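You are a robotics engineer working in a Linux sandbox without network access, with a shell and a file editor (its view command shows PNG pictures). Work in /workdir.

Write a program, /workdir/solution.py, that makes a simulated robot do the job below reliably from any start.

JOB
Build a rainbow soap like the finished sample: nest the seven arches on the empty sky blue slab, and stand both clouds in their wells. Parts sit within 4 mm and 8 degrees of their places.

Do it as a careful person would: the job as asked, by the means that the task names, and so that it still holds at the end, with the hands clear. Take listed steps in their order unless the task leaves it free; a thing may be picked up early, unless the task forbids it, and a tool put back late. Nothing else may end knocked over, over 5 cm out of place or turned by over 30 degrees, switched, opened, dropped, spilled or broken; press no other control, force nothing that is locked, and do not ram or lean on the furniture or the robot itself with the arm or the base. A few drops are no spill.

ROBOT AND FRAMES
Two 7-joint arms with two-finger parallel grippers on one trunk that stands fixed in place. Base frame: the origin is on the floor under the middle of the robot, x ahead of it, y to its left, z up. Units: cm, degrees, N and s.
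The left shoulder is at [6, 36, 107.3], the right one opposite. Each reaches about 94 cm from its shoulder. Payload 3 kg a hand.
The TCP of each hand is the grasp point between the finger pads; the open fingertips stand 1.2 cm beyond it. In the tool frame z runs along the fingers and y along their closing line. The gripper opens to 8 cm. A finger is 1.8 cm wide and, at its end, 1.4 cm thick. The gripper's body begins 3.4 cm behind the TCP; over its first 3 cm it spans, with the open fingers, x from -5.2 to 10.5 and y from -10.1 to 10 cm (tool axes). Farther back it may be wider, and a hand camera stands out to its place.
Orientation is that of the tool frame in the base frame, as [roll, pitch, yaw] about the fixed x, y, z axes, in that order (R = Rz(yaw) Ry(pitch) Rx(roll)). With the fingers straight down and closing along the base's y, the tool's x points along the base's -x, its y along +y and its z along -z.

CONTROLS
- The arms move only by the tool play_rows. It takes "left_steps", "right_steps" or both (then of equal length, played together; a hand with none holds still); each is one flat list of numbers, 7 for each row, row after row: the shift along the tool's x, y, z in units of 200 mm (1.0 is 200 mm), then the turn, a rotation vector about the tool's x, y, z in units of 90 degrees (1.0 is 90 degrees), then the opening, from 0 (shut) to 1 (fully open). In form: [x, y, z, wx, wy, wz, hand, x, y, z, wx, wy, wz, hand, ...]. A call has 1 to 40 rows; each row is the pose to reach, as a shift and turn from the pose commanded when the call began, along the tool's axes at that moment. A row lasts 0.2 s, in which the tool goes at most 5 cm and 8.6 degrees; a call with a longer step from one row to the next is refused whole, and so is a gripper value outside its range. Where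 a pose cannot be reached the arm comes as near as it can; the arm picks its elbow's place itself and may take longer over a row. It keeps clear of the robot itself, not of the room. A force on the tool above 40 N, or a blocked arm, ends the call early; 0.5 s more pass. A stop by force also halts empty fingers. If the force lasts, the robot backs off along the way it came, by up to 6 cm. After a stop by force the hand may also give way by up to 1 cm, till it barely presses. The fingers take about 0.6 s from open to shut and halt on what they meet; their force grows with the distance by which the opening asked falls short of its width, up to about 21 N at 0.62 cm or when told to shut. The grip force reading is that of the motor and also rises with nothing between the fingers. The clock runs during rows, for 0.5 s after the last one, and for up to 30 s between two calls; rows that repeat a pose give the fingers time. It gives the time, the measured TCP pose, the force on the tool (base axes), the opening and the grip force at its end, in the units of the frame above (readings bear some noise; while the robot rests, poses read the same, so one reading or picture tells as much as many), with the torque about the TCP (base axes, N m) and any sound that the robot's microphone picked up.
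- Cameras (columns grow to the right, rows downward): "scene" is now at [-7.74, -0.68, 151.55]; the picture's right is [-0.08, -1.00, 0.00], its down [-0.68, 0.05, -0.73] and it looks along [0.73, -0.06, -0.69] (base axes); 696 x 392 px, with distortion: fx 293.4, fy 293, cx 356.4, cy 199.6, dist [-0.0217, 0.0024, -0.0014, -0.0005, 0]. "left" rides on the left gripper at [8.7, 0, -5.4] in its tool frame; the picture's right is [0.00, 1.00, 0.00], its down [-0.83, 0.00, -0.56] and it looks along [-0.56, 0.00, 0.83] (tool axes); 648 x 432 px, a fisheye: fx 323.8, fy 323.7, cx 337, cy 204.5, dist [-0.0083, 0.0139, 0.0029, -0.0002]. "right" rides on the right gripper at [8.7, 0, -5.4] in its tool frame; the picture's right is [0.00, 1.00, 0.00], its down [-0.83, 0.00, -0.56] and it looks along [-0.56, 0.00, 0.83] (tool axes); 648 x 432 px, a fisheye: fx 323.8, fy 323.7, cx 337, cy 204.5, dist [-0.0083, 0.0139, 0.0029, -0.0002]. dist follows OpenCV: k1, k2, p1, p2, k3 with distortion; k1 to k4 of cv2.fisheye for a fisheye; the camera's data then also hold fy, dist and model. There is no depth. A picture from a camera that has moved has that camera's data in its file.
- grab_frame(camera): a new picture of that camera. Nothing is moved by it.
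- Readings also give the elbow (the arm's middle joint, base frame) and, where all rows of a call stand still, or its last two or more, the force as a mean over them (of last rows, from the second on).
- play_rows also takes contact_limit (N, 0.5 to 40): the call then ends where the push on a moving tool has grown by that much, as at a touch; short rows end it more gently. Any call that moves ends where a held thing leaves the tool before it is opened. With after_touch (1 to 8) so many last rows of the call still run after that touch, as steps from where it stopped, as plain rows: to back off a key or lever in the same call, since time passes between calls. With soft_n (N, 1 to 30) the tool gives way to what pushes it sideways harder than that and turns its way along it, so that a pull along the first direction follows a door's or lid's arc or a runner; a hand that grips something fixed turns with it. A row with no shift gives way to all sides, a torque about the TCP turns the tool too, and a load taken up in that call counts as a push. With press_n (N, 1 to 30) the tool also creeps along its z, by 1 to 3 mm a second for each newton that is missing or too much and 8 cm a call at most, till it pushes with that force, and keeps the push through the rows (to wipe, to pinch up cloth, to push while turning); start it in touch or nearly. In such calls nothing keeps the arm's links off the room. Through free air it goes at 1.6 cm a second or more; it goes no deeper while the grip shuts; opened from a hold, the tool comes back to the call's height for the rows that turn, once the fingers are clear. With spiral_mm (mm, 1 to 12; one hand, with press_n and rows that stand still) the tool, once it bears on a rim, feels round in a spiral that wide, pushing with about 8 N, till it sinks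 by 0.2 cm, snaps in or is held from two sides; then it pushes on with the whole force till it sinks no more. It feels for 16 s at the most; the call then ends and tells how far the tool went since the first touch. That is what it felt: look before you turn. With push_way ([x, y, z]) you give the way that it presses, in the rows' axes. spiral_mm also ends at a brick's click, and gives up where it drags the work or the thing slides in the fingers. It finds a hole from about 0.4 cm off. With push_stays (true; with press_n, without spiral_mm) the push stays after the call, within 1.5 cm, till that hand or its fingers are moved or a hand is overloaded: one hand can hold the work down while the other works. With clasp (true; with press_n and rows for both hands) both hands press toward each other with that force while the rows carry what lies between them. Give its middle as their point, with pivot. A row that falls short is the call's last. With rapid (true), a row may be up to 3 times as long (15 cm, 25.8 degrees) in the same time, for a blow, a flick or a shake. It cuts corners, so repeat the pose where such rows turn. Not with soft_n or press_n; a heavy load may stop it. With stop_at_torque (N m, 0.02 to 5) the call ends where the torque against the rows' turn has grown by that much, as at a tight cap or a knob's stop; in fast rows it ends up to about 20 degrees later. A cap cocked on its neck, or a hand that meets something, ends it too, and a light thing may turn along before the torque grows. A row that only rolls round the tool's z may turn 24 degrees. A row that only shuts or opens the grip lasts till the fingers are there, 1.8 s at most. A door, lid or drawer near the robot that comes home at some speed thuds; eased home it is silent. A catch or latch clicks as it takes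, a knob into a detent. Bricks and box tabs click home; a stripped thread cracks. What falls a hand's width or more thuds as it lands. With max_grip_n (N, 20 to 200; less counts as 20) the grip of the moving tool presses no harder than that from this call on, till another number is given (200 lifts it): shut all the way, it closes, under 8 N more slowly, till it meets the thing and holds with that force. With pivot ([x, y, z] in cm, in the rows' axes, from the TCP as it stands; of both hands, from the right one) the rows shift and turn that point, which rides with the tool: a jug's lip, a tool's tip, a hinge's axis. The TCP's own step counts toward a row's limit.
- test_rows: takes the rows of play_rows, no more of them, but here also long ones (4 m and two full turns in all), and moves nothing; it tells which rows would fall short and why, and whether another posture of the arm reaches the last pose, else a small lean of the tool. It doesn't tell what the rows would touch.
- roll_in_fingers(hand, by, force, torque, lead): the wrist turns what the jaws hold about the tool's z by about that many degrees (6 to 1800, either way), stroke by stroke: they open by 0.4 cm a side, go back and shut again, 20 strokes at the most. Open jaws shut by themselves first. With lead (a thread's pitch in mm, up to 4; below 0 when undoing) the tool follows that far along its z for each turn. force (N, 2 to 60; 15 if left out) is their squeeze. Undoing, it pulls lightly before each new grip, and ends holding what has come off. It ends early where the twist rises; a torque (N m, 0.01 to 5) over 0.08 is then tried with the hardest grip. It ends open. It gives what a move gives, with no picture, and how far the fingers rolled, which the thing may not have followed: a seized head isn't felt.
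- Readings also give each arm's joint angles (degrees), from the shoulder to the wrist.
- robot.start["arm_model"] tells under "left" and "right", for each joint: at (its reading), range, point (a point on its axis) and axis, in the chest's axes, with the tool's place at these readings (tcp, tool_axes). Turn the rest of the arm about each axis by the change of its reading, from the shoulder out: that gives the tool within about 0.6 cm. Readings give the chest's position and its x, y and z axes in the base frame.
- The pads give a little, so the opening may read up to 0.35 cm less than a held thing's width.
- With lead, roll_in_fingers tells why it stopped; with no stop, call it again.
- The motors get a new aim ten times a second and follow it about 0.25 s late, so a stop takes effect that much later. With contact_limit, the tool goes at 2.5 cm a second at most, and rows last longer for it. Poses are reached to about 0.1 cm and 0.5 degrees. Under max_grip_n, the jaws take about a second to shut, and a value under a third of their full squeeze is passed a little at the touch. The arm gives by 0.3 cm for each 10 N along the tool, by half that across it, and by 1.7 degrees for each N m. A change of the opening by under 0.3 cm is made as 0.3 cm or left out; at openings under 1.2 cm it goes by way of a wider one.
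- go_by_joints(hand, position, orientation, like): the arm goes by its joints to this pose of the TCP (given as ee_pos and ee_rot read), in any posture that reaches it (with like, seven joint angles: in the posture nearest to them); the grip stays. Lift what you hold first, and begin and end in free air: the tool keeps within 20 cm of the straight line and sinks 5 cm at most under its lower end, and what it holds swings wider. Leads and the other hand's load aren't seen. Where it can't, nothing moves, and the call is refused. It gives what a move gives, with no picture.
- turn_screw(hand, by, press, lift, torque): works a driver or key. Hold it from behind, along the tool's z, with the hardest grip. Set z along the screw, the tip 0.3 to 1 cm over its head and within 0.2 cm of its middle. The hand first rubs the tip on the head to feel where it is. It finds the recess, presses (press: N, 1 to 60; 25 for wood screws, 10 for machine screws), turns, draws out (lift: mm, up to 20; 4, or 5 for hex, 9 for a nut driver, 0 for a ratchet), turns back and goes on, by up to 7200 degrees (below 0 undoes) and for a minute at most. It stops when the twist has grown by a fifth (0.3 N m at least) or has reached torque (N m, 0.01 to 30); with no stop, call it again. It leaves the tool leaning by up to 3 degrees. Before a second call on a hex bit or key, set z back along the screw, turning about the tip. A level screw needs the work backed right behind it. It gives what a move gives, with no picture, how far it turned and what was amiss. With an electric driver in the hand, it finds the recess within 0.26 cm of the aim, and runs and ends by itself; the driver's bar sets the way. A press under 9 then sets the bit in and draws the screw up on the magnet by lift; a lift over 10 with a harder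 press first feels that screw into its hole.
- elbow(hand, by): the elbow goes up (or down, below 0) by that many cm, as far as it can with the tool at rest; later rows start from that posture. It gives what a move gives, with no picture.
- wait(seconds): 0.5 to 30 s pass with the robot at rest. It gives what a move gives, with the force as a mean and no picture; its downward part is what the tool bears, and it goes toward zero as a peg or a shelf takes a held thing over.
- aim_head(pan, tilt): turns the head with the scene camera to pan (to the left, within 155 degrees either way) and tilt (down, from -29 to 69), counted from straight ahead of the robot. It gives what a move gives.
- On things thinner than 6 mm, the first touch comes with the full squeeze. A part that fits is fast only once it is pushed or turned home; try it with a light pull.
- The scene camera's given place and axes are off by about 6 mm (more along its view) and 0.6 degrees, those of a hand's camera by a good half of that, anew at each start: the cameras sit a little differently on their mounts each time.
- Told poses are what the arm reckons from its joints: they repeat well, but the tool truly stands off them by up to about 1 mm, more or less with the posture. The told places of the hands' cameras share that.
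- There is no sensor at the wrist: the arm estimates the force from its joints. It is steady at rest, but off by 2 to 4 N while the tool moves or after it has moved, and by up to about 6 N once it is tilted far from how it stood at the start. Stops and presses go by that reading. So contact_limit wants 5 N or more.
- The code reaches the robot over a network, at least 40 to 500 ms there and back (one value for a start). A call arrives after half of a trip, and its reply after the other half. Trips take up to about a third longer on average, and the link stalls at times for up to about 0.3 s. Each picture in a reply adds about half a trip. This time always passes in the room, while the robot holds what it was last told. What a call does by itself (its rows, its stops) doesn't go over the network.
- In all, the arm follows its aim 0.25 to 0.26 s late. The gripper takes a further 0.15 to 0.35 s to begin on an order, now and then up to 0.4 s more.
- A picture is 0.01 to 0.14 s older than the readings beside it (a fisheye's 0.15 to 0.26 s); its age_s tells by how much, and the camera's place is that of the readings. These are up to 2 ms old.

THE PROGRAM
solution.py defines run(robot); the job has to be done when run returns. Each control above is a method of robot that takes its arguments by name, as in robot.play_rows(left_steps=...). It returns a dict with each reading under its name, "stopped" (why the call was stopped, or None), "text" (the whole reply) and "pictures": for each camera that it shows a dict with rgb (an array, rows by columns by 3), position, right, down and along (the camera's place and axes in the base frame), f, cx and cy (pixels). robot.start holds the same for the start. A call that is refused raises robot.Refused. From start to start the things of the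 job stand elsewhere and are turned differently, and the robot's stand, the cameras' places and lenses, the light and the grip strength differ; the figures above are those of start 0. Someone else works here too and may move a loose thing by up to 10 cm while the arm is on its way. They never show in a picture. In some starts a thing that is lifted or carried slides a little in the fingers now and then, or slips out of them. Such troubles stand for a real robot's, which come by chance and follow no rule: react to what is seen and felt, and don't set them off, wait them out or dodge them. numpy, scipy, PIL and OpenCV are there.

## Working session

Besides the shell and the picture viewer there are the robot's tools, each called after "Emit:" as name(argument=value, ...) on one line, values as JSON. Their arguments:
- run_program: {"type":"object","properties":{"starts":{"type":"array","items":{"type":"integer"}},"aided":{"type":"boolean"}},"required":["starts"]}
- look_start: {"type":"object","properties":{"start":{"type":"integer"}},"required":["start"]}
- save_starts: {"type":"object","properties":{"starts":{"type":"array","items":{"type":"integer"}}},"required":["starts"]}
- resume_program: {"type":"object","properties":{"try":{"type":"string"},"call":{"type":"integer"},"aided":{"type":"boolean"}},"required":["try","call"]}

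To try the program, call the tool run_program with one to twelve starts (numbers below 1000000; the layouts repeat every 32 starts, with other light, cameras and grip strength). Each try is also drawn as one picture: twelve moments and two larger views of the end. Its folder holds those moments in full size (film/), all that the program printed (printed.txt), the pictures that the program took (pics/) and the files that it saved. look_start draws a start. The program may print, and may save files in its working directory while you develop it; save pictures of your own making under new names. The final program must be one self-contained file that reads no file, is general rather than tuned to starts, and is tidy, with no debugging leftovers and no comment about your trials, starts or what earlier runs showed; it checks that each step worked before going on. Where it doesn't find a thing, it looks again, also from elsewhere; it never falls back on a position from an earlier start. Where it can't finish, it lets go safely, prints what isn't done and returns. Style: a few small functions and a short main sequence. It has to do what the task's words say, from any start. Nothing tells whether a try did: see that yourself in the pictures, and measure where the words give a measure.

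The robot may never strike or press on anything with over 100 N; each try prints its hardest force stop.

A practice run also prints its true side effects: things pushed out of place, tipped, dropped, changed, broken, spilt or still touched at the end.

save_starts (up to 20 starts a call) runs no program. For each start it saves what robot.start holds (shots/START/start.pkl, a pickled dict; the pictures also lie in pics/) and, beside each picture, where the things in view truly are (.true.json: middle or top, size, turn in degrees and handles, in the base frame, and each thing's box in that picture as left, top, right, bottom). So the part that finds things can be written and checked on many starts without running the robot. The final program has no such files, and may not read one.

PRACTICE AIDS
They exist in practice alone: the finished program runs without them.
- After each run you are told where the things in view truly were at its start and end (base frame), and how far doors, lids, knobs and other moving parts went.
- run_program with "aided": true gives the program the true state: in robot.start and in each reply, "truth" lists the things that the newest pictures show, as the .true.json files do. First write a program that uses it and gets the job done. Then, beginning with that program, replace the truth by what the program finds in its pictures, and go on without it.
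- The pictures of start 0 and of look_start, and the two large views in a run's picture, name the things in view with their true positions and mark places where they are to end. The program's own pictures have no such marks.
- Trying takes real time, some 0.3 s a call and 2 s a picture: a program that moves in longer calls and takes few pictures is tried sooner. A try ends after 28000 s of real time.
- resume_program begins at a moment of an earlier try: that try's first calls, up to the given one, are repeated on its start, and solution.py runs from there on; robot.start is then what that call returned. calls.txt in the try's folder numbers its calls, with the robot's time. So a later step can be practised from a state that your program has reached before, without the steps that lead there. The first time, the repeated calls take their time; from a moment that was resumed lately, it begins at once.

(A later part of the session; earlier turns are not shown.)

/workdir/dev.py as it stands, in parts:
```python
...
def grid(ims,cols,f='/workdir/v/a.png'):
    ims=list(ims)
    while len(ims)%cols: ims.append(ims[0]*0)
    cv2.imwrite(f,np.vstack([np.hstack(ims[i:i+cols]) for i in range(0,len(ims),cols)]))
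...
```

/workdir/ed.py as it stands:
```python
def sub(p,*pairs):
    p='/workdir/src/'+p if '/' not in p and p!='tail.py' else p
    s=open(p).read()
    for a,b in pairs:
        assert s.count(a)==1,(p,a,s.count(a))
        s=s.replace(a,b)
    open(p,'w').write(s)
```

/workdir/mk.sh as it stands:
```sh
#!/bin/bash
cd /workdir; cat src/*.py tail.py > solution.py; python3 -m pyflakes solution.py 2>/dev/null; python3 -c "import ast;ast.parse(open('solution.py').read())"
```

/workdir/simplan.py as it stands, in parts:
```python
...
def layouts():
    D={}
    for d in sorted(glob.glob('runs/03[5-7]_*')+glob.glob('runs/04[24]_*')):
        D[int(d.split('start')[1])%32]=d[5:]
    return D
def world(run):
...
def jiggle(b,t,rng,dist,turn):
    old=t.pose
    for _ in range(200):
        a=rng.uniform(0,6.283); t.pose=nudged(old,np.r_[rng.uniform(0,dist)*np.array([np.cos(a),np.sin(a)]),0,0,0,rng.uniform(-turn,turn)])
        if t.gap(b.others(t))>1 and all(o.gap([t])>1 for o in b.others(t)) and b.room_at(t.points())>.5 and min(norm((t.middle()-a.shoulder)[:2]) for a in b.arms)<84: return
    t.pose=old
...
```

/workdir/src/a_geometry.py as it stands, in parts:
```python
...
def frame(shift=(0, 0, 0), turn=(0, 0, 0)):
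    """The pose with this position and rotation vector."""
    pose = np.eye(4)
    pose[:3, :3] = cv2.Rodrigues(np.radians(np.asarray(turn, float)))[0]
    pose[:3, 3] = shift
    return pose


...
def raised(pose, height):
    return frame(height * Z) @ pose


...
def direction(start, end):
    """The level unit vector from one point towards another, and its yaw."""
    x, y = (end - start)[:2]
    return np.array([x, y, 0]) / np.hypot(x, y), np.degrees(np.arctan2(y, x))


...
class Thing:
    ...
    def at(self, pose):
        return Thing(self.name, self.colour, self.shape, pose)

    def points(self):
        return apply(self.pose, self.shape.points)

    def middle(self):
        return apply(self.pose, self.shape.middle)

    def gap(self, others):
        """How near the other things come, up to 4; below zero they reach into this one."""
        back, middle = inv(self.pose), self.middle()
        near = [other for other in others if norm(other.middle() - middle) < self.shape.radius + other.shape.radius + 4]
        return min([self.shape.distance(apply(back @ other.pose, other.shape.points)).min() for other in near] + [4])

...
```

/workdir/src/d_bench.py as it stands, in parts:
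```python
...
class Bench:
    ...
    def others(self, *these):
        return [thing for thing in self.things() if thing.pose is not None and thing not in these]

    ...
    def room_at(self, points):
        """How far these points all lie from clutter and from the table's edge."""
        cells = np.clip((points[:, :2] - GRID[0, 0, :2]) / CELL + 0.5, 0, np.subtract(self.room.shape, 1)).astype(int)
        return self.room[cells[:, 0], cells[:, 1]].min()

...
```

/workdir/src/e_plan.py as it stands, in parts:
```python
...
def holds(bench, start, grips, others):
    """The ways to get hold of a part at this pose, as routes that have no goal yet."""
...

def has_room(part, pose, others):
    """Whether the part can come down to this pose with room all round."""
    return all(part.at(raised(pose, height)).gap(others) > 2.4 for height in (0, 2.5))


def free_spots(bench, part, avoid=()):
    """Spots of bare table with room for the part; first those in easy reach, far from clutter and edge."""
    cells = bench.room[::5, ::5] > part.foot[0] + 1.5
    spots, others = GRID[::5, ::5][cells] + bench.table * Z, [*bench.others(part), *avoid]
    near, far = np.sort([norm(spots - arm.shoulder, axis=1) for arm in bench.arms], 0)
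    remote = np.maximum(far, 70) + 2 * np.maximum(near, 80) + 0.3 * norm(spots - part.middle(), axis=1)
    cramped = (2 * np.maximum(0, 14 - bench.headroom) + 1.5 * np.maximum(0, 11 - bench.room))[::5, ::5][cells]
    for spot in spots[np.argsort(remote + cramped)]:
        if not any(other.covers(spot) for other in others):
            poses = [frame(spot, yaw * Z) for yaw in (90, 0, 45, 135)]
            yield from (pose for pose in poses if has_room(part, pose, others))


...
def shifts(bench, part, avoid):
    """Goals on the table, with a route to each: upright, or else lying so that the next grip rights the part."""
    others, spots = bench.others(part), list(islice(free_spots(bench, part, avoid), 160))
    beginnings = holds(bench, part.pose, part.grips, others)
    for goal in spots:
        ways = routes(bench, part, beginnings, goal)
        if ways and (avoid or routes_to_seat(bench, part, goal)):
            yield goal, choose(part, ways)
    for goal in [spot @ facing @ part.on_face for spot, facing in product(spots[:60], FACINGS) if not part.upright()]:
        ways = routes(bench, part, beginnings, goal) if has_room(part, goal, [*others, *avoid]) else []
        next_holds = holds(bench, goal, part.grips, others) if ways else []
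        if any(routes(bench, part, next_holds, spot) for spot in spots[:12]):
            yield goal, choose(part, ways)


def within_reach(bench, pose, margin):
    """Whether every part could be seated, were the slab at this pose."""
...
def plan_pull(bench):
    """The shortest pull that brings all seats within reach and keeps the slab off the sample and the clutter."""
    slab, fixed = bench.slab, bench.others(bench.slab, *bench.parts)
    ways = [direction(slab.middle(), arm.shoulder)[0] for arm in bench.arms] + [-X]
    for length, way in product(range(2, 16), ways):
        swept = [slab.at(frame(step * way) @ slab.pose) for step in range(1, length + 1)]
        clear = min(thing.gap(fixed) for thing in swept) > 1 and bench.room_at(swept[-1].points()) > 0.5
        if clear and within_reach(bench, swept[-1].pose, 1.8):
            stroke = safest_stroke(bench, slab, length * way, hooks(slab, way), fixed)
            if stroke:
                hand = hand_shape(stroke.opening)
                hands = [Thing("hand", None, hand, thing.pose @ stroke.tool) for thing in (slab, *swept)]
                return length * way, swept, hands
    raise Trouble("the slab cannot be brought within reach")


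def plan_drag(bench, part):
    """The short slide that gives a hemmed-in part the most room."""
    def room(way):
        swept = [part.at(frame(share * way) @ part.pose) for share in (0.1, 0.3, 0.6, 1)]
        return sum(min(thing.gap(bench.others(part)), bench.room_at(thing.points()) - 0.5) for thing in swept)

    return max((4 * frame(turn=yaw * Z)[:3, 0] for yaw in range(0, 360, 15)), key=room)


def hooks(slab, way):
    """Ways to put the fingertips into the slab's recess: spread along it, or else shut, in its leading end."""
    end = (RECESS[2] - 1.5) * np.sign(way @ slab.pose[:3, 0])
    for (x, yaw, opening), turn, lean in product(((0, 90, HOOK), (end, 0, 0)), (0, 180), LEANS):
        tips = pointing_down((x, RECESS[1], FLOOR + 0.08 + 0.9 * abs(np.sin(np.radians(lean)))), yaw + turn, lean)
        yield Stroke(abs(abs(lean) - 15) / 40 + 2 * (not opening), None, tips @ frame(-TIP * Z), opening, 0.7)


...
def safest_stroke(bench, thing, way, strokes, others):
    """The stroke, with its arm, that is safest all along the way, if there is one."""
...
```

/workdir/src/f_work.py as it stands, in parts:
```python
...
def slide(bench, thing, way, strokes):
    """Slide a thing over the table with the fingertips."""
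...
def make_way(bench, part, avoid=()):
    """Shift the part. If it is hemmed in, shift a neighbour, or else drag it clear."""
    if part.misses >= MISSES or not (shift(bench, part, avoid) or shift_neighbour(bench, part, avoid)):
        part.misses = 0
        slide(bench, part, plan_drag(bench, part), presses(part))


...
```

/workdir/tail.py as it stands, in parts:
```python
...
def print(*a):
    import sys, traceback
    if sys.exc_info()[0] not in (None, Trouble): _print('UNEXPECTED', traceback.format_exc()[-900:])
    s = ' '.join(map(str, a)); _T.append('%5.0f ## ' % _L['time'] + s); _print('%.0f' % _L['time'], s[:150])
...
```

```bash
cd /workdir && cat src/f_work.py tail.py simplan.py
```

```text
# ---------------------------------------------------------------- handling

def take(bench, part, route):
    """Pick the part up, measuring it from above and again just over it."""
    arm, grip = route.arm, route.grip
    part.pose, part.tries, part.misses = part.pose @ route.start_facing, part.tries + 1, part.misses + 1
    arm.grip(grip.width + SPARE)
    bench.travel(arm, part.pose @ grip.pose)
    view = arm.look()
    locate(bench, part, view)
    check_neighbours(bench, view, part)
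    if risk(bench, arm, part.pose @ grip.pose, arm.opening, bench.others(part), 0.3, -0.05) == np.inf:
        raise Trouble(f"the {part.name} needs another grip")
    clearance = part.points()[:, 2].max() + 1.2 - apply(part.pose @ grip.pose, TIP * Z)[2]
    arm.ease(bench.above(arm, part.pose @ grip.pose), raised(part.pose @ grip.pose, clearance))
    locate(bench, part, arm.look(), 0.28)
    arm.ease(raised(part.pose @ grip.pose, clearance - 0.8), part.pose @ grip.pose)
    arm.grip(0)
    if abs(arm.width - grip.width + 0.1) > 0.4:
        arm.grip(grip.width + SPARE)
        raise Trouble(f"the fingers missed the {part.name}")
    off = offset(grip.pose, inv(part.pose) @ arm.pose) * (1, 0, 1, 0, 1, 0)     # the pads square the rest up
    arm.load, arm.held, arm.hold, part.misses = part, inv(grip.pose @ frame(off[:3], off[3:])), grip, 0
    log("taken", part, 0, arm.pose @ arm.held, None, (arm.side, arm.width))


def check_load(bench, arm, view):
    """Measure how far the part has slid in the fingers. A long slide must show clearly."""
    part, axes = arm.load, arm.pose[:3, :3]
    freedom = (0.5, 0.05, 0.5, 0.5, 0 if part.radius else 3, 0.5)
    quality, pose = best_of(fit(part, [view], bench.others(part), freedom, reaches, axes) for reaches in (FINE, COARSE))
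    slid = (pose - part.pose)[:3, 3] @ axes * (1, 0, 1)
    log("load", part, quality, pose, view, np.r_[slid, offset(part.pose, pose)[3:]])
    if quality > np.interp(norm(slid), (0, 1), (GOOD, SURE)):
        arm.held = frame(slid) @ arm.held
        part.pose = arm.pose @ arm.held


def seat(bench, arm, facing):
    """Set the held part into its seat, let go and see that it sits."""
    part, slab = arm.load, bench.slab

    def tool(pose):
        return slab.pose @ pose @ facing @ inv(arm.held)

    def look():
        view = arm.look()
        check_load(bench, arm, view)
        locate(bench, slab, view)
        return view

    bench.travel(arm, tool(part.seat))
    check_neighbours(bench, look(), part, slab)
    arm.ease(bench.above(arm, tool(part.seat)), tool(part.seat @ frame((0, 0 if part.radius else -0.3, 2.2))))
    look()
    path = [tool(pose) for pose in part.way_in(apply(inv(slab.pose), arm.shoulder))]
    arm.ease(path[0])
    arm.ease(*(pose for pose in path[1:] for _ in range(3)), step=0.3)
    log("seated", part, 0, part.pose, None, offset(path[-1], arm.pose))
    arm.let_go()
    view = arm.look()
    locate(bench, slab, view, 0.28)
    if not seen_in_seat(bench, part, [view]):
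        review(bench)


def seen_in_seat(bench, part, views):
    """Measure a part that was put into its seat, and tell whether it sits well."""
    place, freedom = bench.slab.pose @ part.seat, (0.5, 0.5, 0.3, 2, 0 if part.radius else 2, 2)
    bench.mark(part, False)
    quality, pose = best_of(fit(part.at(place), views, bench.others(part), freedom, reaches, place[:3, :3])
                            for reaches in (FINE[1:], FINE, WIDE))
    log("verify", part, quality, pose, views[0], offset(place, pose))
    bench.mark(part, True)
    part.pose = pose if quality > GOOD else None
    return part.sits(bench.slab)


def review(bench):
    """Look the soap over from three sides. The outermost arch can only sit well if those within it do."""
    placed, slab = bench.placed(), bench.slab
    if not placed:
        return
    views = bench.look_around(bench.free_arms(slab.middle())[-1], slab.middle())
    quality, slab.pose = best_of(fit(slab, views, bench.others(slab), LEVEL, reaches) for reaches in (WIDE, COARSE))
    log("review", slab, quality, slab.pose, views[1])
    if quality < GOOD:
        slab.lose()
        raise Trouble("the slab is not where it was")
    for part in placed[:len(RADII)][-1:] + placed[len(RADII):]:
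        if not seen_in_seat(bench, part, views):
            bench.mark(part, False)
            part.lost_at = apply(slab.pose @ part.seat, part.shape.middle)
            raise Trouble(f"the {part.name} does not sit in its seat")


def set_down(bench, arm, goal):
    """Lower the held part to a goal on the table, or till it touches just short of that, and let go."""
    bench.travel(arm, goal @ arm.hold.tilt @ inv(arm.held))
    check_load(bench, arm, arm.look())
    tool = goal @ arm.hold.tilt @ inv(arm.held)
    arm.ease(bench.above(arm, tool), raised(tool, 3))
    arm.move(*landing(tool), step=0.5, contact_limit=TOUCH)
    arm.load.pose = goal
    arm.let_go()


def put_aside(bench):
    """Empty the fingers, if they hold a part, onto a free spot."""
    for arm in [arm for arm in bench.arms if arm.load]:
        part, holding = arm.load, [Route(0, arm, arm.hold, None, None)]
        goals = (spot @ rest for spot in free_spots(bench, part) for rest in (frame(), part.on_face))
        goal = next((goal @ route.goal_facing for goal in goals for route in routes(bench, part, holding, goal)), None)
        if goal is None:
            raise Trouble(f"there is no free spot for the {part.name}")
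        set_down(bench, arm, goal)


def shift(bench, part, avoid=()):
    """Move the part to a free spot. Tells whether there was a way to do that."""
    for goal, route in shifts(bench, part, avoid):
        log("shift", part, 0, goal, None, (round(float(route.risk), 2), route.arm.side, round(route.grip.cost * 40)))
        take(bench, part, route)
        set_down(bench, route.arm, goal @ route.goal_facing)
        return True
    return False


def shift_neighbour(bench, part, avoid):
    """Shift another part that keeps the hand from this one. Tells whether there was a way to do that."""
    loose = [other for other in bench.others(part) if other in bench.parts]
    hands = [Thing("hand", None, hand_shape(route.grip.width + SPARE), part.pose @ route.start_facing @ route.grip.pose)
             for route in holds(bench, part.pose, part.grips, bench.others(*bench.parts))]
    in_the_way = {hand: [other for other in loose if hand.gap([other]) < 0.2] for hand in hands}
    hands.sort(key=lambda hand: len(in_the_way[hand]))
    return any(shift(bench, other, [hand, *avoid]) for hand in hands[:3] for other in in_the_way[hand])


def slide(bench, thing, way, strokes):
    """Slide a thing over the table with the fingertips."""
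    stroke = safest_stroke(bench, thing, way, strokes, bench.others(thing))
    if not stroke:
        raise Trouble(f"the fingers cannot get at the {thing.name}")
    arm, tool = stroke.arm, stroke.tool
    log("slide", thing, 0, thing.pose, None, np.r_[way, stroke.opening, stroke.risk])
    arm.grip(stroke.opening)
    bench.travel(arm, thing.pose @ tool)
    locate(bench, thing, arm.look())
    arm.ease(bench.above(arm, thing.pose @ tool), *landing(thing.pose @ tool))
    start, play = thing.pose, stroke.play * way / norm(way)
    thing.lose()
    arm.ease(frame(way + play) @ arm.aim, step=0.4)
    arm.ease(frame(-0.4 * play) @ arm.aim, raised(arm.aim, 4))
    view, stops = arm.look(), [thing.at(frame(share * way) @ start) for share in (1, 0.75, 0.5, 0.25, 0)]
    quality, pose = best_of(fit(stop, [view], bench.others()) for stop in stops)
    log("slid", thing, quality, pose, view)
    if quality < convincing(thing):
        raise Trouble(f"the {thing.name} is not where it was slid to")
    thing.pose = pose


def make_way(bench, part, avoid=()):
    """Shift the part. If it is hemmed in, shift a neighbour, or else drag it clear."""
    if part.misses >= MISSES or not (shift(bench, part, avoid) or shift_neighbour(bench, part, avoid)):
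        part.misses = 0
        slide(bench, part, plan_drag(bench, part), presses(part))


def pull_slab(bench):
    """Clear the way, hook the fingertips into the recess and draw the empty slab nearer."""
    pull, swept, hands = plan_pull(bench)
    log("pull", bench.slab, 0, None, None, pull)
    for _ in range(15):
        loose = [part for part in bench.others() if part in bench.parts]
        in_the_way = [part for part in loose if part.gap(swept) < 2.2]
        if not in_the_way and safest_stroke(bench, bench.slab, pull, hooks(bench.slab, pull), bench.others(bench.slab)):
            return slide(bench, bench.slab, pull, hooks(bench.slab, pull))
        in_the_way = in_the_way or [part for part in loose if min(hand.gap([part]) for hand in hands) < 0.3]
        make_way(bench, in_the_way[-1], [*swept, *hands])
    raise Trouble("the slab's way cannot be cleared")


def add(bench, part):
    """Bring one part to its seat, by way of a free spot if need be."""
    if part.pose is None:
        raise Trouble(f"the {part.name} was not found")
    for _ in range(8):
        ways = routes_to_seat(bench, part, part.pose)
        log("routes", part, len(ways), None, None, [(round(float(r.risk), 2), r.arm.side, round(r.grip.cost * 40)) for r in ways[:2]])
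        if ways and part.misses < MISSES:
            route = choose(part, ways)
            take(bench, part, route)
            return seat(bench, route.arm, route.goal_facing)
        make_way(bench, part)
    raise Trouble(f"there is no way to bring the {part.name} to its seat")


def clear_slab(bench):
    """Take off the slab whatever has fallen on it, unless it is the next part and fell into its seat."""
    def on_slab(part):
        return part.pose is not None and bench.slab.covers(part.points() * (1, 1, 0) + bench.table * Z).any()

    waiting = [part for part in bench.parts if not part.placed]
    for part in waiting[::-1]:
        if part.pose is None and part.lost_at is not None:
            raise Trouble(f"the {part.name} was not found")
        if part is waiting[0] and part.sits(bench.slab):
            bench.mark(part, True)
        elif on_slab(part):
            make_way(bench, part, [bench.slab])
            if on_slab(part):
                raise Trouble(f"the {part.name} still lies on the slab")


def build(bench):
    """Take stock, add whatever is still lacking, and look the result over."""
    survey(bench)
    put_aside(bench)
    clear_slab(bench)
    review(bench)
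    if not bench.placed() and not within_reach(bench, bench.slab.pose, 1):
        pull_slab(bench)
    for part in bench.parts:
        if not part.placed:
            add(bench, part)
    review(bench)


def leave(bench):
    """Put down what is still held, clear the hands and tell what is not done."""
    with suppress(Exception):
        put_aside(bench)
    for arm in bench.arms:
        with suppress(Exception):
            if arm.load:
                height = arm.load.points()[:, 2].min() - bench.table
                arm.move(raised(arm.aim, -height), step=0.5, contact_limit=TOUCH)
                arm.let_go()
            bench.park(arm)
    for part in bench.parts:
        if not part.placed:
            print(f"Not done: the {part.name} is not in its place.")


def run(robot):
    bench = Bench(robot)
    for _ in range(ATTEMPTS):
        try:
            build(bench)
            break
        except Exception as trouble:
            print(f"Trouble: {trouble}.")
    leave(bench)


# ================= development only
import pickle as _pickle, time as _time
_L = dict(views=[], log=[], truth=[], t0=_time.process_time(), time=0)
_T = []
_print = print
def print(*a):
    import sys, traceback
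    if sys.exc_info()[0] not in (None, Trouble): _print('UNEXPECTED', traceback.format_exc()[-900:])
    s = ' '.join(map(str, a)); _T.append('%5.0f ## ' % _L['time'] + s); _print('%.0f' % _L['time'], s[:150])
def _f(a): return '[' + ' '.join('%.2f' % v for v in a) + ']'
def log(tag, thing, quality, pose, view=None, extra=None):
    s = '%5.0f %s %s q%.2f' % (_L['time'], tag, thing.name, quality)
    if pose is not None:
        c = apply(pose, np.array([0, 0, 1.1 if thing.name == 'slab' else thing.shape.middle[2]])); y = np.degrees(np.arctan2(pose[1, 0], pose[0, 0]))
        s += ' %s %.1f' % (_f(pose[:3, 3]), y)
        key = dict(slab='slab', sample='finished', cloud='cloud').get(thing.name, thing.colour + ' soap arch')
        T = [t for t in _L['truth'] if key in t['name']]
        if T and tag != 'seated':
            t = min(T, key=lambda t: norm(t['centre'] - c))
            s += ' err %s %.1f tilt %s' % (_f(c - t['centre']), (y - t['yaw'] + 90) % 180 - 90, t['tilt'])
    if extra is not None: s += ' ' + (_f(extra) if isinstance(extra, np.ndarray) else str(extra))
    if view is not None: s += ' v%d' % view.n
    _T.append(s)
    _L['log'].append((tag, thing.name, quality, pose, getattr(view, 'n', None)))
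class _Robot:
    def __init__(s, r): s.r = r; s.start = r.start; s.Refused = r.Refused
    def __getattr__(s, k):
        def f(**a):
            r = getattr(s.r, k)(**a)
            if r.get('truth') and k == 'grab_frame':
                names = {t['name'] for t in r['truth']}
                _L['truth'] = [t for t in _L['truth'] if t['name'] not in names] + r['truth']
            _L['time'] = r.get('time', _L['time'])
            if k == 'play_rows':
                for sd in ('left', 'right'):
                    _L[sd] = r[sd + '_joint angles']; _L['elbow'] = min(_L.get('elbow', 999), r[sd + '_elbow'][2])
                side = 'left' if 'left_steps' in a else 'right'; _L['force'] = np.array(r[side + '_ft_force'])
                if 'contact_limit' in a and norm(_L['force']) > 6: _T.append('%5.0f force %s' % (_L['time'], _f(_L['force'])))
            if r.get('stopped'): print('   STOP', r['stopped'][:75], _f(_L['force']))
            for line in r.get('text', '').split('\n'):
                if k != 'elbow' and ('sound' in line or 'reach' in line): print('   TEXT', line[:200])
            return r
        return f
_look = Arm.look
def _look2(arm):
    v = _look(arm); v.n = len(_L['views'])
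    _L['views'].append(dict(side=arm.side, tool=v.tool, opening=v.opening, mount=arm.mount, balance=arm.balance, truth=_L['truth'], held=arm.held if arm.load else None, load=arm.load and arm.load.name,
                            lens={k: (cv2.imencode('.png', x)[1] if k == 'rgb' else x) for k, x in v.lens.items()}))
    return v
Arm.look = _look2
_run = run
def run(robot):
    try:
        _run(_Robot(robot))
    finally:
        print('cpu', round(_time.process_time() - _L['t0']), 'elbow', _L.get('elbow'), [round(a) for sd in ('left', 'right') for a in _L.get(sd, [])])
        open('log.txt', 'w').write('\n'.join(_T) + '\n')
        _pickle.dump(dict(views=_L['views'], log=_L['log']), open('log.pkl', 'wb'))
# ideal execution of the plans, on logged layouts, with random changes
import sys,time,glob,collections
import rb,dev
from rb import *
G=dev.__dict__
def fake_take(bench,part,route):
    part.pose,part.tries=part.pose@route.start_facing,part.tries+1; route.arm.load=part; STEPS.append('t')
def fake_seat(bench,arm,facing):
    part,arm.load=arm.load,None; part.pose=bench.slab.pose@part.seat; bench.mark(part,True); STEPS[-1]='.'
def fake_down(bench,arm,goal):
    arm.load.pose=goal; STEPS[-1]=arm.load.colour[0]; arm.load=None
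def fake_slide(bench,thing,way,strokes):
    s=safest_stroke(bench,thing,way,strokes,bench.others(thing))
    if not s: raise Trouble('cannot get at '+thing.name)
    thing.pose=frame(way)@thing.pose; STEPS.append('[%s %.0f o%d]'%(thing.name[:4],norm(way),s.opening))
G.update(take=fake_take,seat=fake_seat,set_down=fake_down,slide=fake_slide)
def layouts():
    D={}
    for d in sorted(glob.glob('runs/03[5-7]_*')+glob.glob('runs/04[24]_*')):
        D[int(d.split('start')[1])%32]=d[5:]
    return D
def world(run):
    r=Run(run); first=min(k for t,n,q,p,k in r.d['log'] if t=='locate' and k is not None)
    L=r.d['log']; cut=min(i for i,e in enumerate(L) if e[0] in ('pull','routes','shift'))
    b=Bench.__new__(Bench); b.arms=[FArm('right'),FArm('left')]
    b.parts=[Part(c,RECESS) for c in RADII]+[Part('white',w) for w in WELLS]
    b.slab=Thing('slab','sky',slab_shape()); b.sample=Thing('sample','sky',soap_shape(b.parts)); nc=0
    for t,n,q,p,k in L[:cut]:
        if p is None or q<.42 or t=='refine': continue
        if n=='slab': b.slab.pose=p.copy()
        elif n=='sample': b.sample.pose=p.copy()
        elif n=='cloud':
            if q>.8 and nc<2: b.parts[7+nc].pose=p.copy(); nc+=1
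        else: b.parts[list(RADII).index(n.split()[0])].pose=p.copy()
    b.table=76.
    for t in b.others(): t.pose[2,3]=76.
    map_clutter(b,[r.view(0),r.view(1)]); return b
def jiggle(b,t,rng,dist,turn):
    old=t.pose
    for _ in range(200):
        a=rng.uniform(0,6.283); t.pose=nudged(old,np.r_[rng.uniform(0,dist)*np.array([np.cos(a),np.sin(a)]),0,0,0,rng.uniform(-turn,turn)])
        if t.gap(b.others(t))>1 and all(o.gap([t])>1 for o in b.others(t)) and b.room_at(t.points())>.5 and min(norm((t.middle()-a.shoulder)[:2]) for a in b.arms)<84: return
    t.pose=old
if __name__=='__main__':
    D=layouts()
    for seed in eval(sys.argv[2]):
        for n in (eval(sys.argv[1]) or sorted(D)):
            b=world(D[n]); rng=np.random.default_rng(seed*100+n); STEPS=[]; t0=time.time()
            if b.missing(): print(n,'missing'); continue
            if seed:
                jiggle(b,b.slab,rng,6,180 if seed%2 else 25)
                for i in rng.choice(9,3): jiggle(b,b.parts[i],rng,10,90)
            s0=b.slab.pose.copy()
            try:
                if not within_reach(b,b.slab.pose,1): pull_slab(b)
                for p in b.parts: add(b,p)
                res='ok'
            except Exception as e: res='FAIL '+repr(e)
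            print(seed,n,s0[:2,3].round(),round(yaw(s0)),''.join(STEPS),res,round(time.time()-t0),flush=True)
```

```bash
cd /workdir && cat dev.py rb.py | head -80; ./mk.sh; timeout 550 python3 simplan.py "[13,25,30,31]" "[1]"
```

```text
import pickle,glob,sys,json
def log(*a,**k): pass
exec(''.join(open(f).read() for f in sorted(glob.glob('/workdir/src/*.py'))))
np.set_printoptions(precision=2,suppress=True,linewidth=200)
NOM=frame((8.66,0,-5.39))@np.block([[Rotation.from_euler('xyz',[-34.2,0,90],degrees=True).as_matrix(),np.zeros((3,1))],[np.zeros((1,3)),1]])
class FA:
    def __init__(s,side='right'): s.mount=NOM.copy(); s.balance=np.ones(3); s.side=side; s.load=None
    def view(s,r,p):
        s.pose=frame(r[s.side+'_ee_pos']); s.pose[:3,:3]=Rotation.from_euler('xyz',r[s.side+'_ee_rot'],degrees=True).as_matrix(); s.width=r[s.side+'_gripper_width']
        return View(s,p)
class Run:
    def __init__(s,d): s.d=pickle.load(open(f'/workdir/runs/{d}/log.pkl','rb'))
    def view(s,n):
        d=s.d['views'][n]; a=FA(d['side']); a.mount,a.balance,a.pose,a.width=d['mount'],d['balance'],d['tool'],d['opening']
        if n<2:
            e=[e for e in s.d['views'][2:] if e['side']==d['side']]
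            if e: a.mount,a.balance=e[0]['mount'],e[0]['balance']
        v=View(a,{**d['lens'],'rgb':cv2.imdecode(d['lens']['rgb'],1)}); v.truth=d['truth']; v.n=n; v.d=d; return v
    def things(s,n):
        return [mk(name,pose) for tag,name,q,pose,k in s.d['log'] if k==n and pose is not None]
def mk(name,pose=None):
    t=Thing('slab','sky',slab_shape()) if name=='slab' else Part('white',WELLS[0]) if name=='cloud' else Part(name.split()[0],RECESS)
    t.pose=pose; return t
def draw(view,things,others=(),reach=0.1,k=2):
    im=cv2.resize(view.lens['rgb'][:,:,::-1].copy(),None,fx=k,fy=k,interpolation=cv2.INTER_CUBIC)
    for t in things:
        o=Outline(view,t,[x for x in others if x is not t],reach)
        if not len(o.points): continue
        m=o.misfit(t.pose)*o.reach/3
        for p,e,s in zip(view.project(apply(t.pose,o.points)),m,o.sure):
            cv2.circle(im,tuple(np.int32(((p+.5)*k-.5)*16)),20,(255,255,255) if not s else (0,255,0) if abs(e)<.75 else (0,255,255) if abs(e)<1.5 else (255,0,255),-1,cv2.LINE_AA,4)
    if hasattr(view,'n'): cv2.putText(im,str(view.n),(5,20),0,.7,(255,255,255),2)
    return im
def grid(ims,cols,f='/workdir/v/a.png'):
    ims=list(ims)
    while len(ims)%cols: ims.append(ims[0]*0)
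    cv2.imwrite(f,np.vstack([np.hstack(ims[i:i+cols]) for i in range(0,len(ims),cols)]))
def yaw(p): return np.degrees(np.arctan2(p[1,0],p[0,0]))
# rebuild a bench offline from a run's log, up to a view number
from dev import *
class FArm(Arm):
    def __init__(s,side):
        s.side,s.sign=side,1 if side=='left' else -1; s.shoulder=np.array([6,36*s.sign-0.03,107.29]); s.load=None
def rebuild(run,upto,placed,survey_views,lost=()):
    r=Run(run); b=Bench.__new__(Bench)
    b.arms=[FArm('right'),FArm('left')]
    b.parts=[Part(c,RECESS) for c in RADII]+[Part('white',w) for w in WELLS]
    b.slab=Thing('slab','sky',slab_shape()); b.sample=Thing('sample','sky',soap_shape(b.parts))
    nc=0
    for t,n,q,p,k in r.d['log']:
        if k is not None and k>upto: break
        if p is None or t not in ('search','locate','inspect','review','seek','shift') or (q<0.42 and t!='shift'): continue
        if n=='slab': b.slab.pose=p
        elif n=='sample': b.sample.pose=p
        elif n=='cloud':
            if t=='search' and nc<2 and q>.8: b.parts[7+nc].pose=p; nc+=1
            elif t=='locate': min(b.parts[7:],key=lambda c:norm(c.pose[:3,3]-p[:3,3])).pose=p
        else: b.parts[list(RADII).index(n.split()[0])].pose=p
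    b.table=b.slab.pose[2,3]
    for p in b.parts[:placed]: b.mark(p,True)
    for k in lost: b.parts[k].pose=None
    views=[r.view(n) for n in survey_views]
    map_clutter(b,views)
    return r,b,views
def idx(run):
    r=Run(run); return [(n,v['side'][0],int(v['tool'][2,3])) for n,v in enumerate(r.d['views'])]
1 13 [84. -9.] 109  FAIL Trouble('the slab cannot be brought within reach') 11
1 25 [ 87. -16.] 93  FAIL Trouble('the slab cannot be brought within reach') 13
1 30 [78.  6.] -161 [oran 4 o0][oran 4 o0][oran 4 o0][oran 4 o0][oran 4 o0][oran 4 o0][oran 4 o0][oran 4 o0][oran 4 o0][oran 4 o0][oran 4 o0][oran 4 o0][oran 4 o0][oran 4 o0][oran 4 o0] FAIL Trouble("the slab's way cannot be cleared") 51
1 31 [84.  8.] 2 bg[oran 4 o0][oran 4 o0][oran 4 o0][oran 4 o0][oran 4 o0][oran 4 o0][oran 4 o0][oran 4 o0][oran 4 o0][oran 4 o0][oran 4 o0][oran 4 o0][oran 4 o0] FAIL Trouble("the slab's way cannot be cleared") 49
```

```bash
cd /workdir && cat > dbg_sim.py <<'E'
import sys
from simplan import *
import simplan
def top(b,extra=(),k=8):
    im=np.full((80*k,120*k,3),255,np.uint8)
    def P(p): return np.int32(np.c_[(60-p[:,1])*k,(115-p[:,0])*k])
    room=cv2.resize(np.uint8(np.clip(b.room*20,0,255))[::-1,::-1],(120*k,80*k))
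    im[:]=(100+room[...,None]*.6).astype(np.uint8)
    C=dict(purple=(200,0,150),blue=(255,0,0),teal=(180,180,0),green=(0,200,0),yellow=(0,255,255),orange=(0,140,255),red=(0,0,255),white=(50,50,50),sky=(255,200,100))
    for t in list(extra)+b.others():
        for p in P(t.points()): cv2.circle(im,tuple(p),1,C.get(t.colour,(200,0,200)),-1)
    return im
D=layouts(); ims=[]
for seed,n in eval(sys.argv[1]):
    b=world(D[n]); rng=np.random.default_rng(seed*100+n); simplan.STEPS=[]
    if seed:
        jiggle(b,b.slab,rng,6,180 if seed%2 else 25)
        for i in rng.choice(9,3): jiggle(b,b.parts[i],rng,10,90)
    try:
        pull,swept,hands=plan_pull(b); print(n,pull)
        o=b.parts[5]
        print(' holds',len(holds(b,o.pose,o.grips,b.others(o))),'spots',len(list(islice(free_spots(b,o,[*swept,*hands]),160))),len(list(islice(free_spots(b,o,swept),160))))
        ims.append(top(b,[*swept,*hands]))
    except Trouble as e: print(n,e); ims.append(top(b))
grid(ims,2)
E
timeout 500 python3 dbg_sim.py "[(1,13),(1,25),(1,30),(1,31)]"
```

```text
13 the slab cannot be brought within reach
25 the slab cannot be brought within reach
30 [-1.72 -1.02  0.  ]
 holds 20 spots 0 0
31 [-10.41  -5.97   0.  ]
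 holds 22 spots 5 6
```

View /workdir/v/a.png

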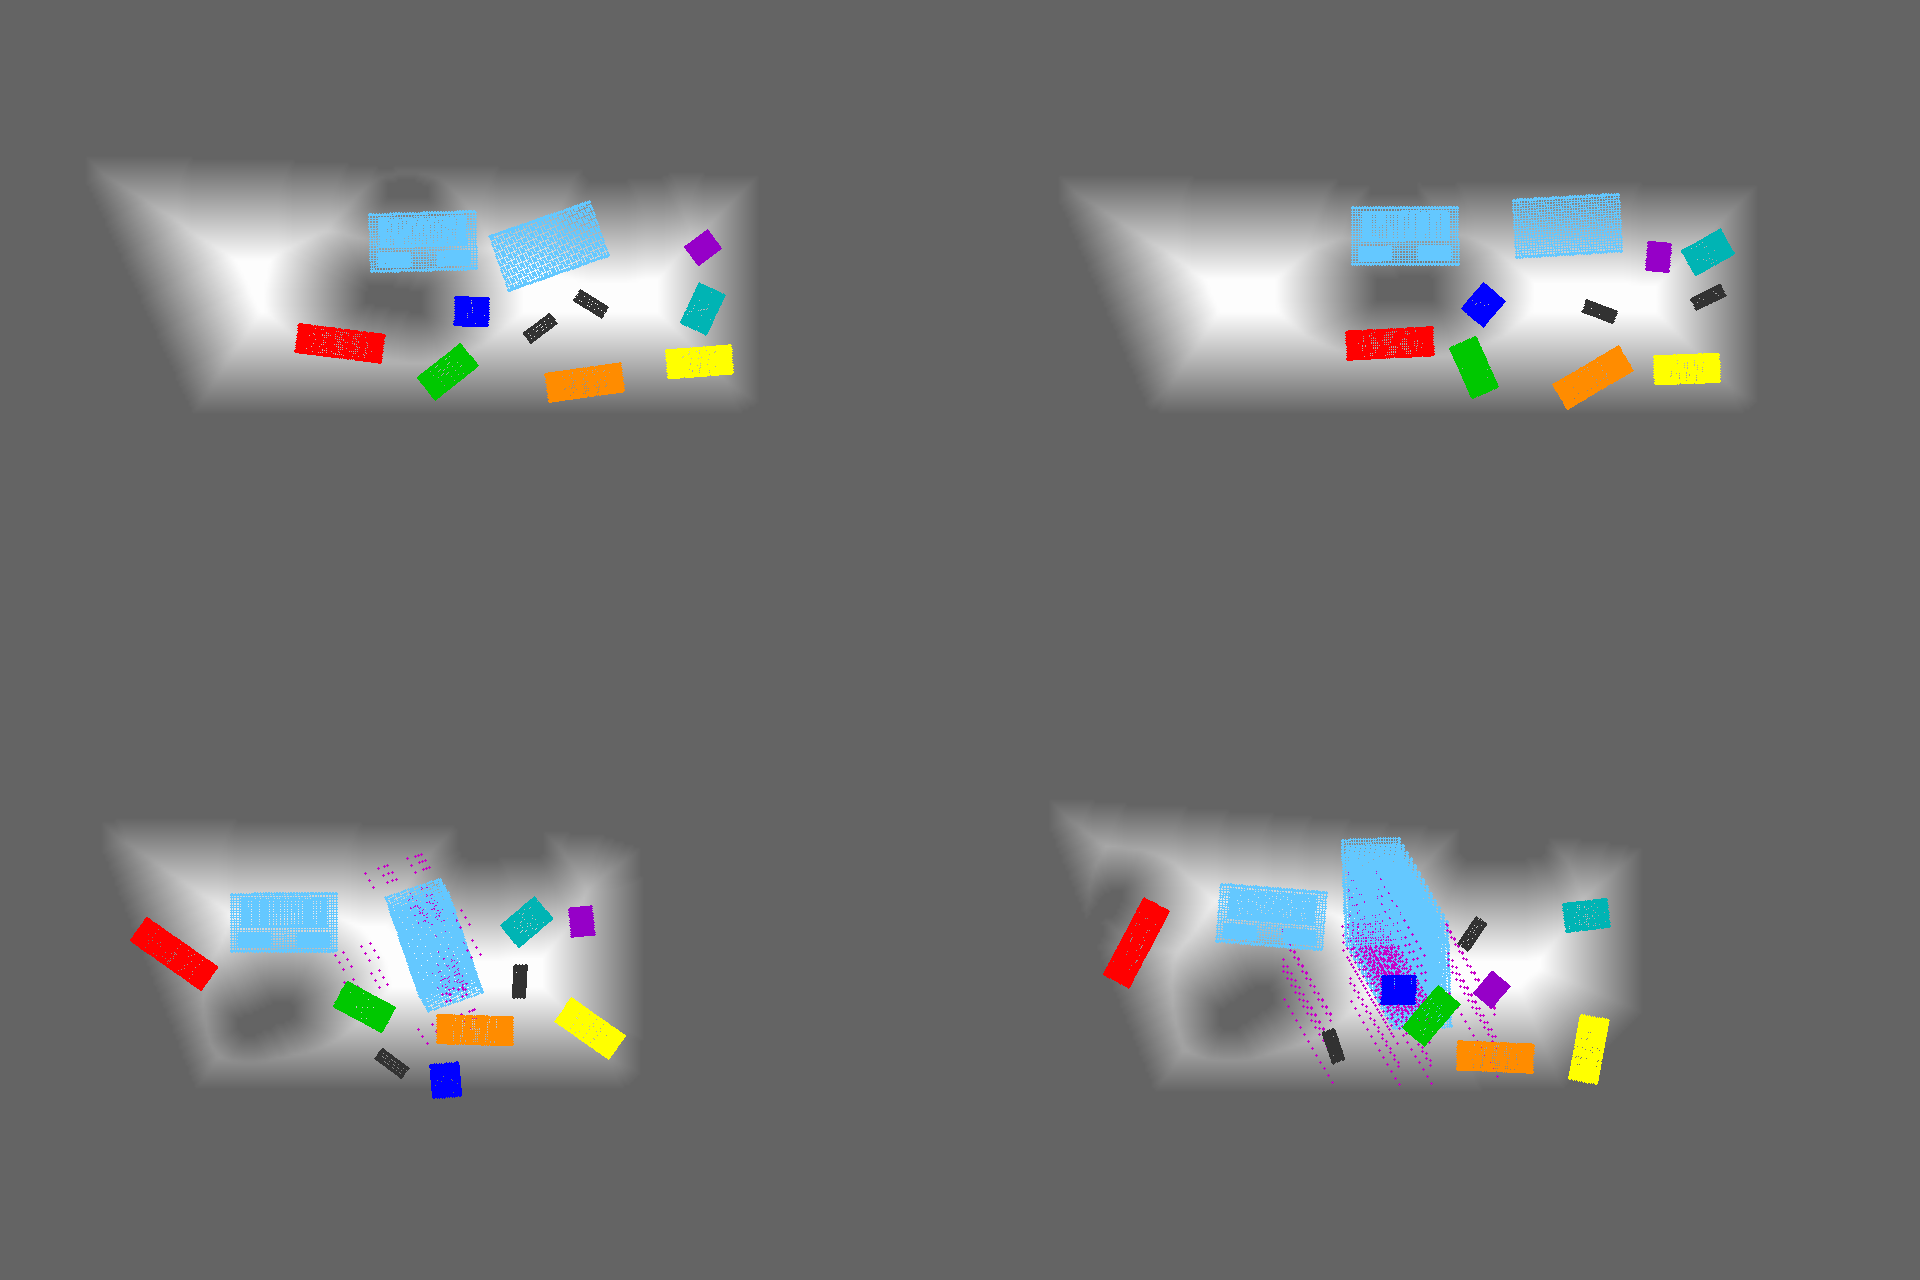

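```bash
cd /workdir && timeout 550 python3 simplan.py "[]" "[0]" 2>&1 | cut -c1-150
```

```text
0 1 [79. -3.] -89 ptw[slab 2 o7]......... ok 7
0 2 [ 79. -10.] -78 ......... ok 4
0 5 [79. -9.] -85 ......... ok 4
6 missing
0 7 [ 84. -14.] -96 p[slab 2 o7]......r... ok 4
0 8 [ 79. -10.] -180 bw[slab 5 o7]......... ok 12
0 9 [ 74. -10.] -146 ......... ok 5
0 10 [ 74. -10.] -101 ......... ok 3
0 11 [75. -2.] -88 ......... ok 5
0 12 [73. -7.] -83 ......... ok 6
0 13 [85. -9.] -87 bww[slab 6 o7]......r... ok 9
0 14 [ 75. -11.] -87 ......... ok 5
0 15 [70.  1.] -93 ......... ok 6
0 16 [75. -3.] -87 ......... ok 4
0 17 [69. -7.] -93 ......... ok 5
0 18 [ 75. -16.] -93 p......... ok 6
0 19 [75. -8.] -86 ......... ok 5
0 20 [80. -0.] -83 w[slab 3 o7]p......... ok 11
0 21 [84. -1.] -88 btow[slab 8 o7]......... ok 9
0 24 [79.  1.] -99 tw[slab 3 o7]......... ok 8
0 25 [ 85. -16.] -87 pbww[slab 4 o7].b........ ok 8
0 28 [80.  2.] -85 bw[slab 3 o7]p.b........ ok 9
0 30 [78.  6.] -91 p......... ok 13
0 31 [83.  8.] -173 bg[slab 8 o0]........w. ok 13
```

```bash
cd /workdir && cat > dbg2.py <<'E'
from simplan import *
import simplan
D=layouts()
for seed,n in eval(sys.argv[1]):
    b=world(D[n]); rng=np.random.default_rng(seed*100+n); simplan.STEPS=[]
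    jiggle(b,b.slab,rng,6,180 if seed%2 else 25)
    for i in rng.choice(9,3): jiggle(b,b.parts[i],rng,10,90)
    slab, fixed = b.slab, b.others(b.slab, *b.parts)
    ways = [direction(slab.middle(), arm.shoulder)[0] for arm in b.arms] + [-X]
    for way in ways:
        for length in range(6,24,2):
            swept = [slab.at(frame(step * way) @ slab.pose) for step in range(1, length + 1)]
            print(n,way,length,round(min(thing.gap(fixed) for thing in swept),1),round(b.room_at(swept[-1].points()),1),[within_reach(b, swept[-1].pose, m) for m in (1,1.8)],bool(safest_stroke(b, slab, length * way, hooks(slab, way), fixed)))
E
timeout 500 python3 dbg2.py "[(1,13),(1,25)]"
```

```text
13 [-0.94 -0.33  0.  ] 6 1.7 8.0 [False, False] True
13 [-0.94 -0.33  0.  ] 8 1.7 8.0 [False, False] True
13 [-0.94 -0.33  0.  ] 10 1.7 6.4 [False, False] True
13 [-0.94 -0.33  0.  ] 12 1.7 4.4 [False, False] True
13 [-0.94 -0.33  0.  ] 14 1.7 2.4 [False, False] True
13 [-0.94 -0.33  0.  ] 16 1.7 0.4 [True, False] True
13 [-0.94 -0.33  0.  ] 18 1.7 0.0 [True, True] True
13 [-0.94 -0.33  0.  ] 20 1.7 0.0 [True, True] True
13 [-0.94 -0.33  0.  ] 22 1.7 0.0 [True, True] True
13 [-0.87  0.5   0.  ] 6 -0.2 5.8 [False, False] True
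13 [-0.87  0.5   0.  ] 8 -0.2 4.4 [False, False] True
13 [-0.87  0.5   0.  ] 10 -0.2 3.6 [False, False] True
13 [-0.87  0.5   0.  ] 12 -0.2 2.6 [False, False] True
13 [-0.87  0.5   0.  ] 14 -0.2 2.9 [False, False] True
13 [-0.87  0.5   0.  ] 16 -0.2 1.6 [False, False] True
13 [-0.87  0.5   0.  ] 18 -0.2 0.0 [False, False] True
13 [-0.87  0.5   0.  ] 20 -0.2 0.0 [False, False] True
13 [-0.87  0.5   0.  ] 22 -0.2 0.0 [True, True] True
13 [-1. -0. -0.] 6 1.4 8.5 [False, False] True
13 [-1. -0. -0.] 8 1.4 7.6 [False, False] True
13 [-1. -0. -0.] 10 1.4 5.6 [False, False] True
13 [-1. -0. -0.] 12 1.4 3.6 [False, False] True
13 [-1. -0. -0.] 14 1.4 1.6 [False, False] True
13 [-1. -0. -0.] 16 1.4 0.0 [False, False] True
13 [-1. -0. -0.] 18 1.4 0.0 [True, True] True
13 [-1. -0. -0.] 20 1.4 0.0 [True, True] True
13 [-1. -0. -0.] 22 1.4 0.0 [True, True] True
25 [-0.97 -0.24  0.  ] 6 4 7.2 [False, False] True
25 [-0.97 -0.24  0.  ] 8 4 9.0 [False, False] True
25 [-0.97 -0.24  0.  ] 10 4 10.0 [False, False] True
25 [-0.97 -0.24  0.  ] 12 4 8.0 [False, False] True
25 [-0.97 -0.24  0.  ] 14 4 6.4 [False, False] True
25 [-0.97 -0.24  0.  ] 16 4 4.4 [False, False] True
25 [-0.97 -0.24  0.  ] 18 4 2.4 [True, True] True
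25 [-0.97 -0.24  0.  ] 20 4 0.4 [True, True] True
25 [-0.97 -0.24  0.  ] 22 4 0.0 [True, True] True
25 [-0.84  0.54  0.  ] 6 3.5 6.4 [False, False] True
25 [-0.84  0.54  0.  ] 8 2.5 5.8 [False, False] True
25 [-0.84  0.54  0.  ] 10 1.4 4.6 [False, False] True
25 [-0.84  0.54  0.  ] 12 1.3 3.6 [False, False] True
25 [-0.84  0.54  0.  ] 14 1.3 2.4 [False, False] True
25 [-0.84  0.54  0.  ] 16 1.3 1.4 [False, False] True
25 [-0.84  0.54  0.  ] 18 1.3 2.5 [False, False] True
25 [-0.84  0.54  0.  ] 20 1.3 3.2 [False, False] True
25 [-0.84  0.54  0.  ] 22 1.3 1.2 [False, False] True
25 [-1. -0. -0.] 6 4 7.6 [False, False] True
25 [-1. -0. -0.] 8 4 9.6 [False, False] True
25 [-1. -0. -0.] 10 4 10.0 [False, False] True
25 [-1. -0. -0.] 12 4 8.0 [False, False] True
25 [-1. -0. -0.] 14 4 6.0 [False, False] True
25 [-1. -0. -0.] 16 4 4.0 [False, False] True
25 [-1. -0. -0.] 18 4 2.0 [True, True] True
25 [-1. -0. -0.] 20 4 0.0 [True, True] True
25 [-1. -0. -0.] 22 4 0.0 [True, True] True
```

```bash
cd /workdir && python3 - <<'E'
from ed import sub
sub('e_plan.py',
('''def has_room(part, pose, others):
    """Whether the part can come down to this pose with room all round."""
    return all(part.at(raised(pose, height)).gap(others) > 2.4 for height in (0, 2.5))
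''','''def has_room(bench, part, pose, others):
    """Whether the part can come down to this pose with room all round."""
    on_table = bench.room_at(part.at(pose).points()) > 1.5
    return on_table and all(part.at(raised(pose, height)).gap(others) > 2.4 for height in (0, 2.5))
'''),
('cells = bench.room[::5, ::5] > part.foot[0] + 1.5','cells = bench.room[::5, ::5] > 3.5'),
('if has_room(part, pose, others))','if has_room(bench, part, pose, others))'),
('if has_room(part, goal, [*others, *avoid])','if has_room(bench, part, goal, [*others, *avoid])'),
('product(range(2, 16), ways)','product(range(2, 21), ways)'),
('''def plan_drag(bench, part):
    """The short slide that gives a hemmed-in part the most room."""
    def room(way):
        swept = [part.at(frame(share * way) @ part.pose) for share in (0.1, 0.3, 0.6, 1)]
        return sum(min(thing.gap(bench.others(part)), bench.room_at(thing.points()) - 0.5) for thing in swept)
''','''def plan_drag(bench, part, avoid):
    """The short slide that gives a hemmed-in part the most room."""
    def room(way):
        swept = [part.at(frame(share * way) @ part.pose) for share in (0.1, 0.3, 0.6, 1)]
        gaps = [min(thing.gap(bench.others(part)), bench.room_at(thing.points()) - 0.5) for thing in swept]
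        return sum(gaps) + 4 * min(0, gaps[-1]) + 2 * min(2.4, swept[-1].gap(avoid))
'''))
sub('f_work.py',
('plan_drag(bench, part), presses','plan_drag(bench, part, avoid), presses'),
('''        in_the_way = [part for part in loose if part.gap(swept) < 2.2]
        if not in_the_way and safest_stroke(bench, bench.slab, pull, hooks(bench.slab, pull), bench.others(bench.slab)):
            return slide(bench, bench.slab, pull, hooks(bench.slab, pull))
        in_the_way = in_the_way or [part for part in loose if min(hand.gap([part]) for hand in hands) < 0.3]
        make_way(bench, in_the_way[-1], [*swept, *hands])
''','''        in_the_way = [part for part in loose if part.gap(swept) < 2.2]
        if not in_the_way and safest_stroke(bench, bench.slab, pull, hooks(bench.slab, pull), bench.others(bench.slab)):
            return slide(bench, bench.slab, pull, hooks(bench.slab, pull))
        nearest_to_hand = min(loose, key=lambda part: min(hand.gap([part]) for hand in hands))
        make_way(bench, in_the_way[-1] if in_the_way else nearest_to_hand, [*swept, *hands])
'''))
E
./mk.sh; (timeout 570 python3 simplan.py "[13,25,30,31]" "[1]" & timeout 570 python3 simplan.py "[]" "[0]"; wait) 2>&1 | cut -c1-150
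```

```text
0 1 [79. -3.] -89 ptw[slab 2 o7]......... ok 8
1 13 [84. -9.] 109  FAIL Trouble('the slab cannot be brought within reach') 12
0 2 [ 79. -10.] -78 ......... ok 4
0 5 [79. -9.] -85 ......... ok 5
6 missing
0 7 [ 84. -14.] -96 p[slab 2 o7]......r... ok 5
0 8 [ 79. -10.] -180 bw[slab 5 o7]......... ok 14
0 9 [ 74. -10.] -146 ......... ok 4
1 25 [ 87. -16.] 93 pbyow[slab 18 o7]p......... ok 29
0 10 [ 74. -10.] -101 ......... ok 3
0 11 [75. -2.] -88 ......... ok 5
1 30 [78.  6.] -161 o[slab 2 o7].....[oran 4 o0]ro.... ok 12
0 12 [73. -7.] -83 ......... ok 6
0 13 [85. -9.] -87 bww[slab 6 o7]......r... ok 11
0 14 [ 75. -11.] -87 ......... ok 5
1 31 [84.  8.] 2 bgow[slab 12 o0]......... ok 21
0 15 [70.  1.] -93 ......... ok 6
0 16 [75. -3.] -87 ......... ok 5
0 17 [69. -7.] -93 ......... ok 5
0 18 [ 75. -16.] -93 p......... ok 6
0 19 [75. -8.] -86 ......... ok 6
0 20 [80. -0.] -83 w[slab 3 o7]p......... ok 15
0 21 [84. -1.] -88 btow[slab 8 o7]......... ok 10
0 24 [79.  1.] -99 tw[slab 3 o7]......... ok 9
0 25 [ 85. -16.] -87 pbww[slab 4 o7].b........ ok 10
0 28 [80.  2.] -85 bw[slab 3 o7]p.b........ ok 12
0 30 [78.  6.] -91 p......... ok 14
0 31 [83.  8.] -173 bg[slab 8 o0]........w. ok 15
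```

```bash
cd /workdir && python3 - <<'E'
from ed import sub
sub('e_plan.py',
("        return sum(gaps) + 4 * min(0, gaps[-1]) + 2 * min(2.4, swept[-1].gap(avoid))\n",
 "        return gaps[-1] > 0, sum(gaps) + 2 * min(2.4, swept[-1].gap(avoid))\n"))
E
./mk.sh; (timeout 570 python3 simplan.py "[]" "[2,4]" > o1.txt & timeout 570 python3 simplan.py "[]" "[1,3]" > o2.txt; wait); cat o1.txt o2.txt | awk '/FAIL|\[[a-r][a-z]+ [0-9]/' | cut -c1-170; cat o1.txt o2.txt | wc -l
```

```text
2 13 [86. -9.] -99 pbww[slab 6 o7].[blue 4 o0][blue 4 o0][blue 4 o0][blue 4 o0][blue 4 o0][blue 4 o0][blue 4 o0][blue 4 o0] FAIL Trouble('there is no way to bring the blu
2 20 [81.  1.] -95 w[slab 4 o7][purp 4 o0][purp 4 o0][purp 4 o0][purp 4 o0][purp 4 o0][purp 4 o0][purp 4 o0][purp 4 o0] FAIL Trouble('there is no way to bring the purple 
4 20 [80.  4.] -98 w[slab 3 o7][purp 4 o0][purp 4 o0][purp 4 o0][purp 4 o0][purp 4 o0][purp 4 o0][purp 4 o0][purp 4 o0] FAIL Trouble('there is no way to bring the purple 
1 13 [84. -9.] 109  FAIL Trouble('the slab cannot be brought within reach') 11
1 30 [78.  6.] -161 o[slab 2 o7].....[oran 4 o0]ro.... ok 11
3 7 [ 85. -15.] 127  FAIL Trouble('the slab cannot be brought within reach') 11
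85
```

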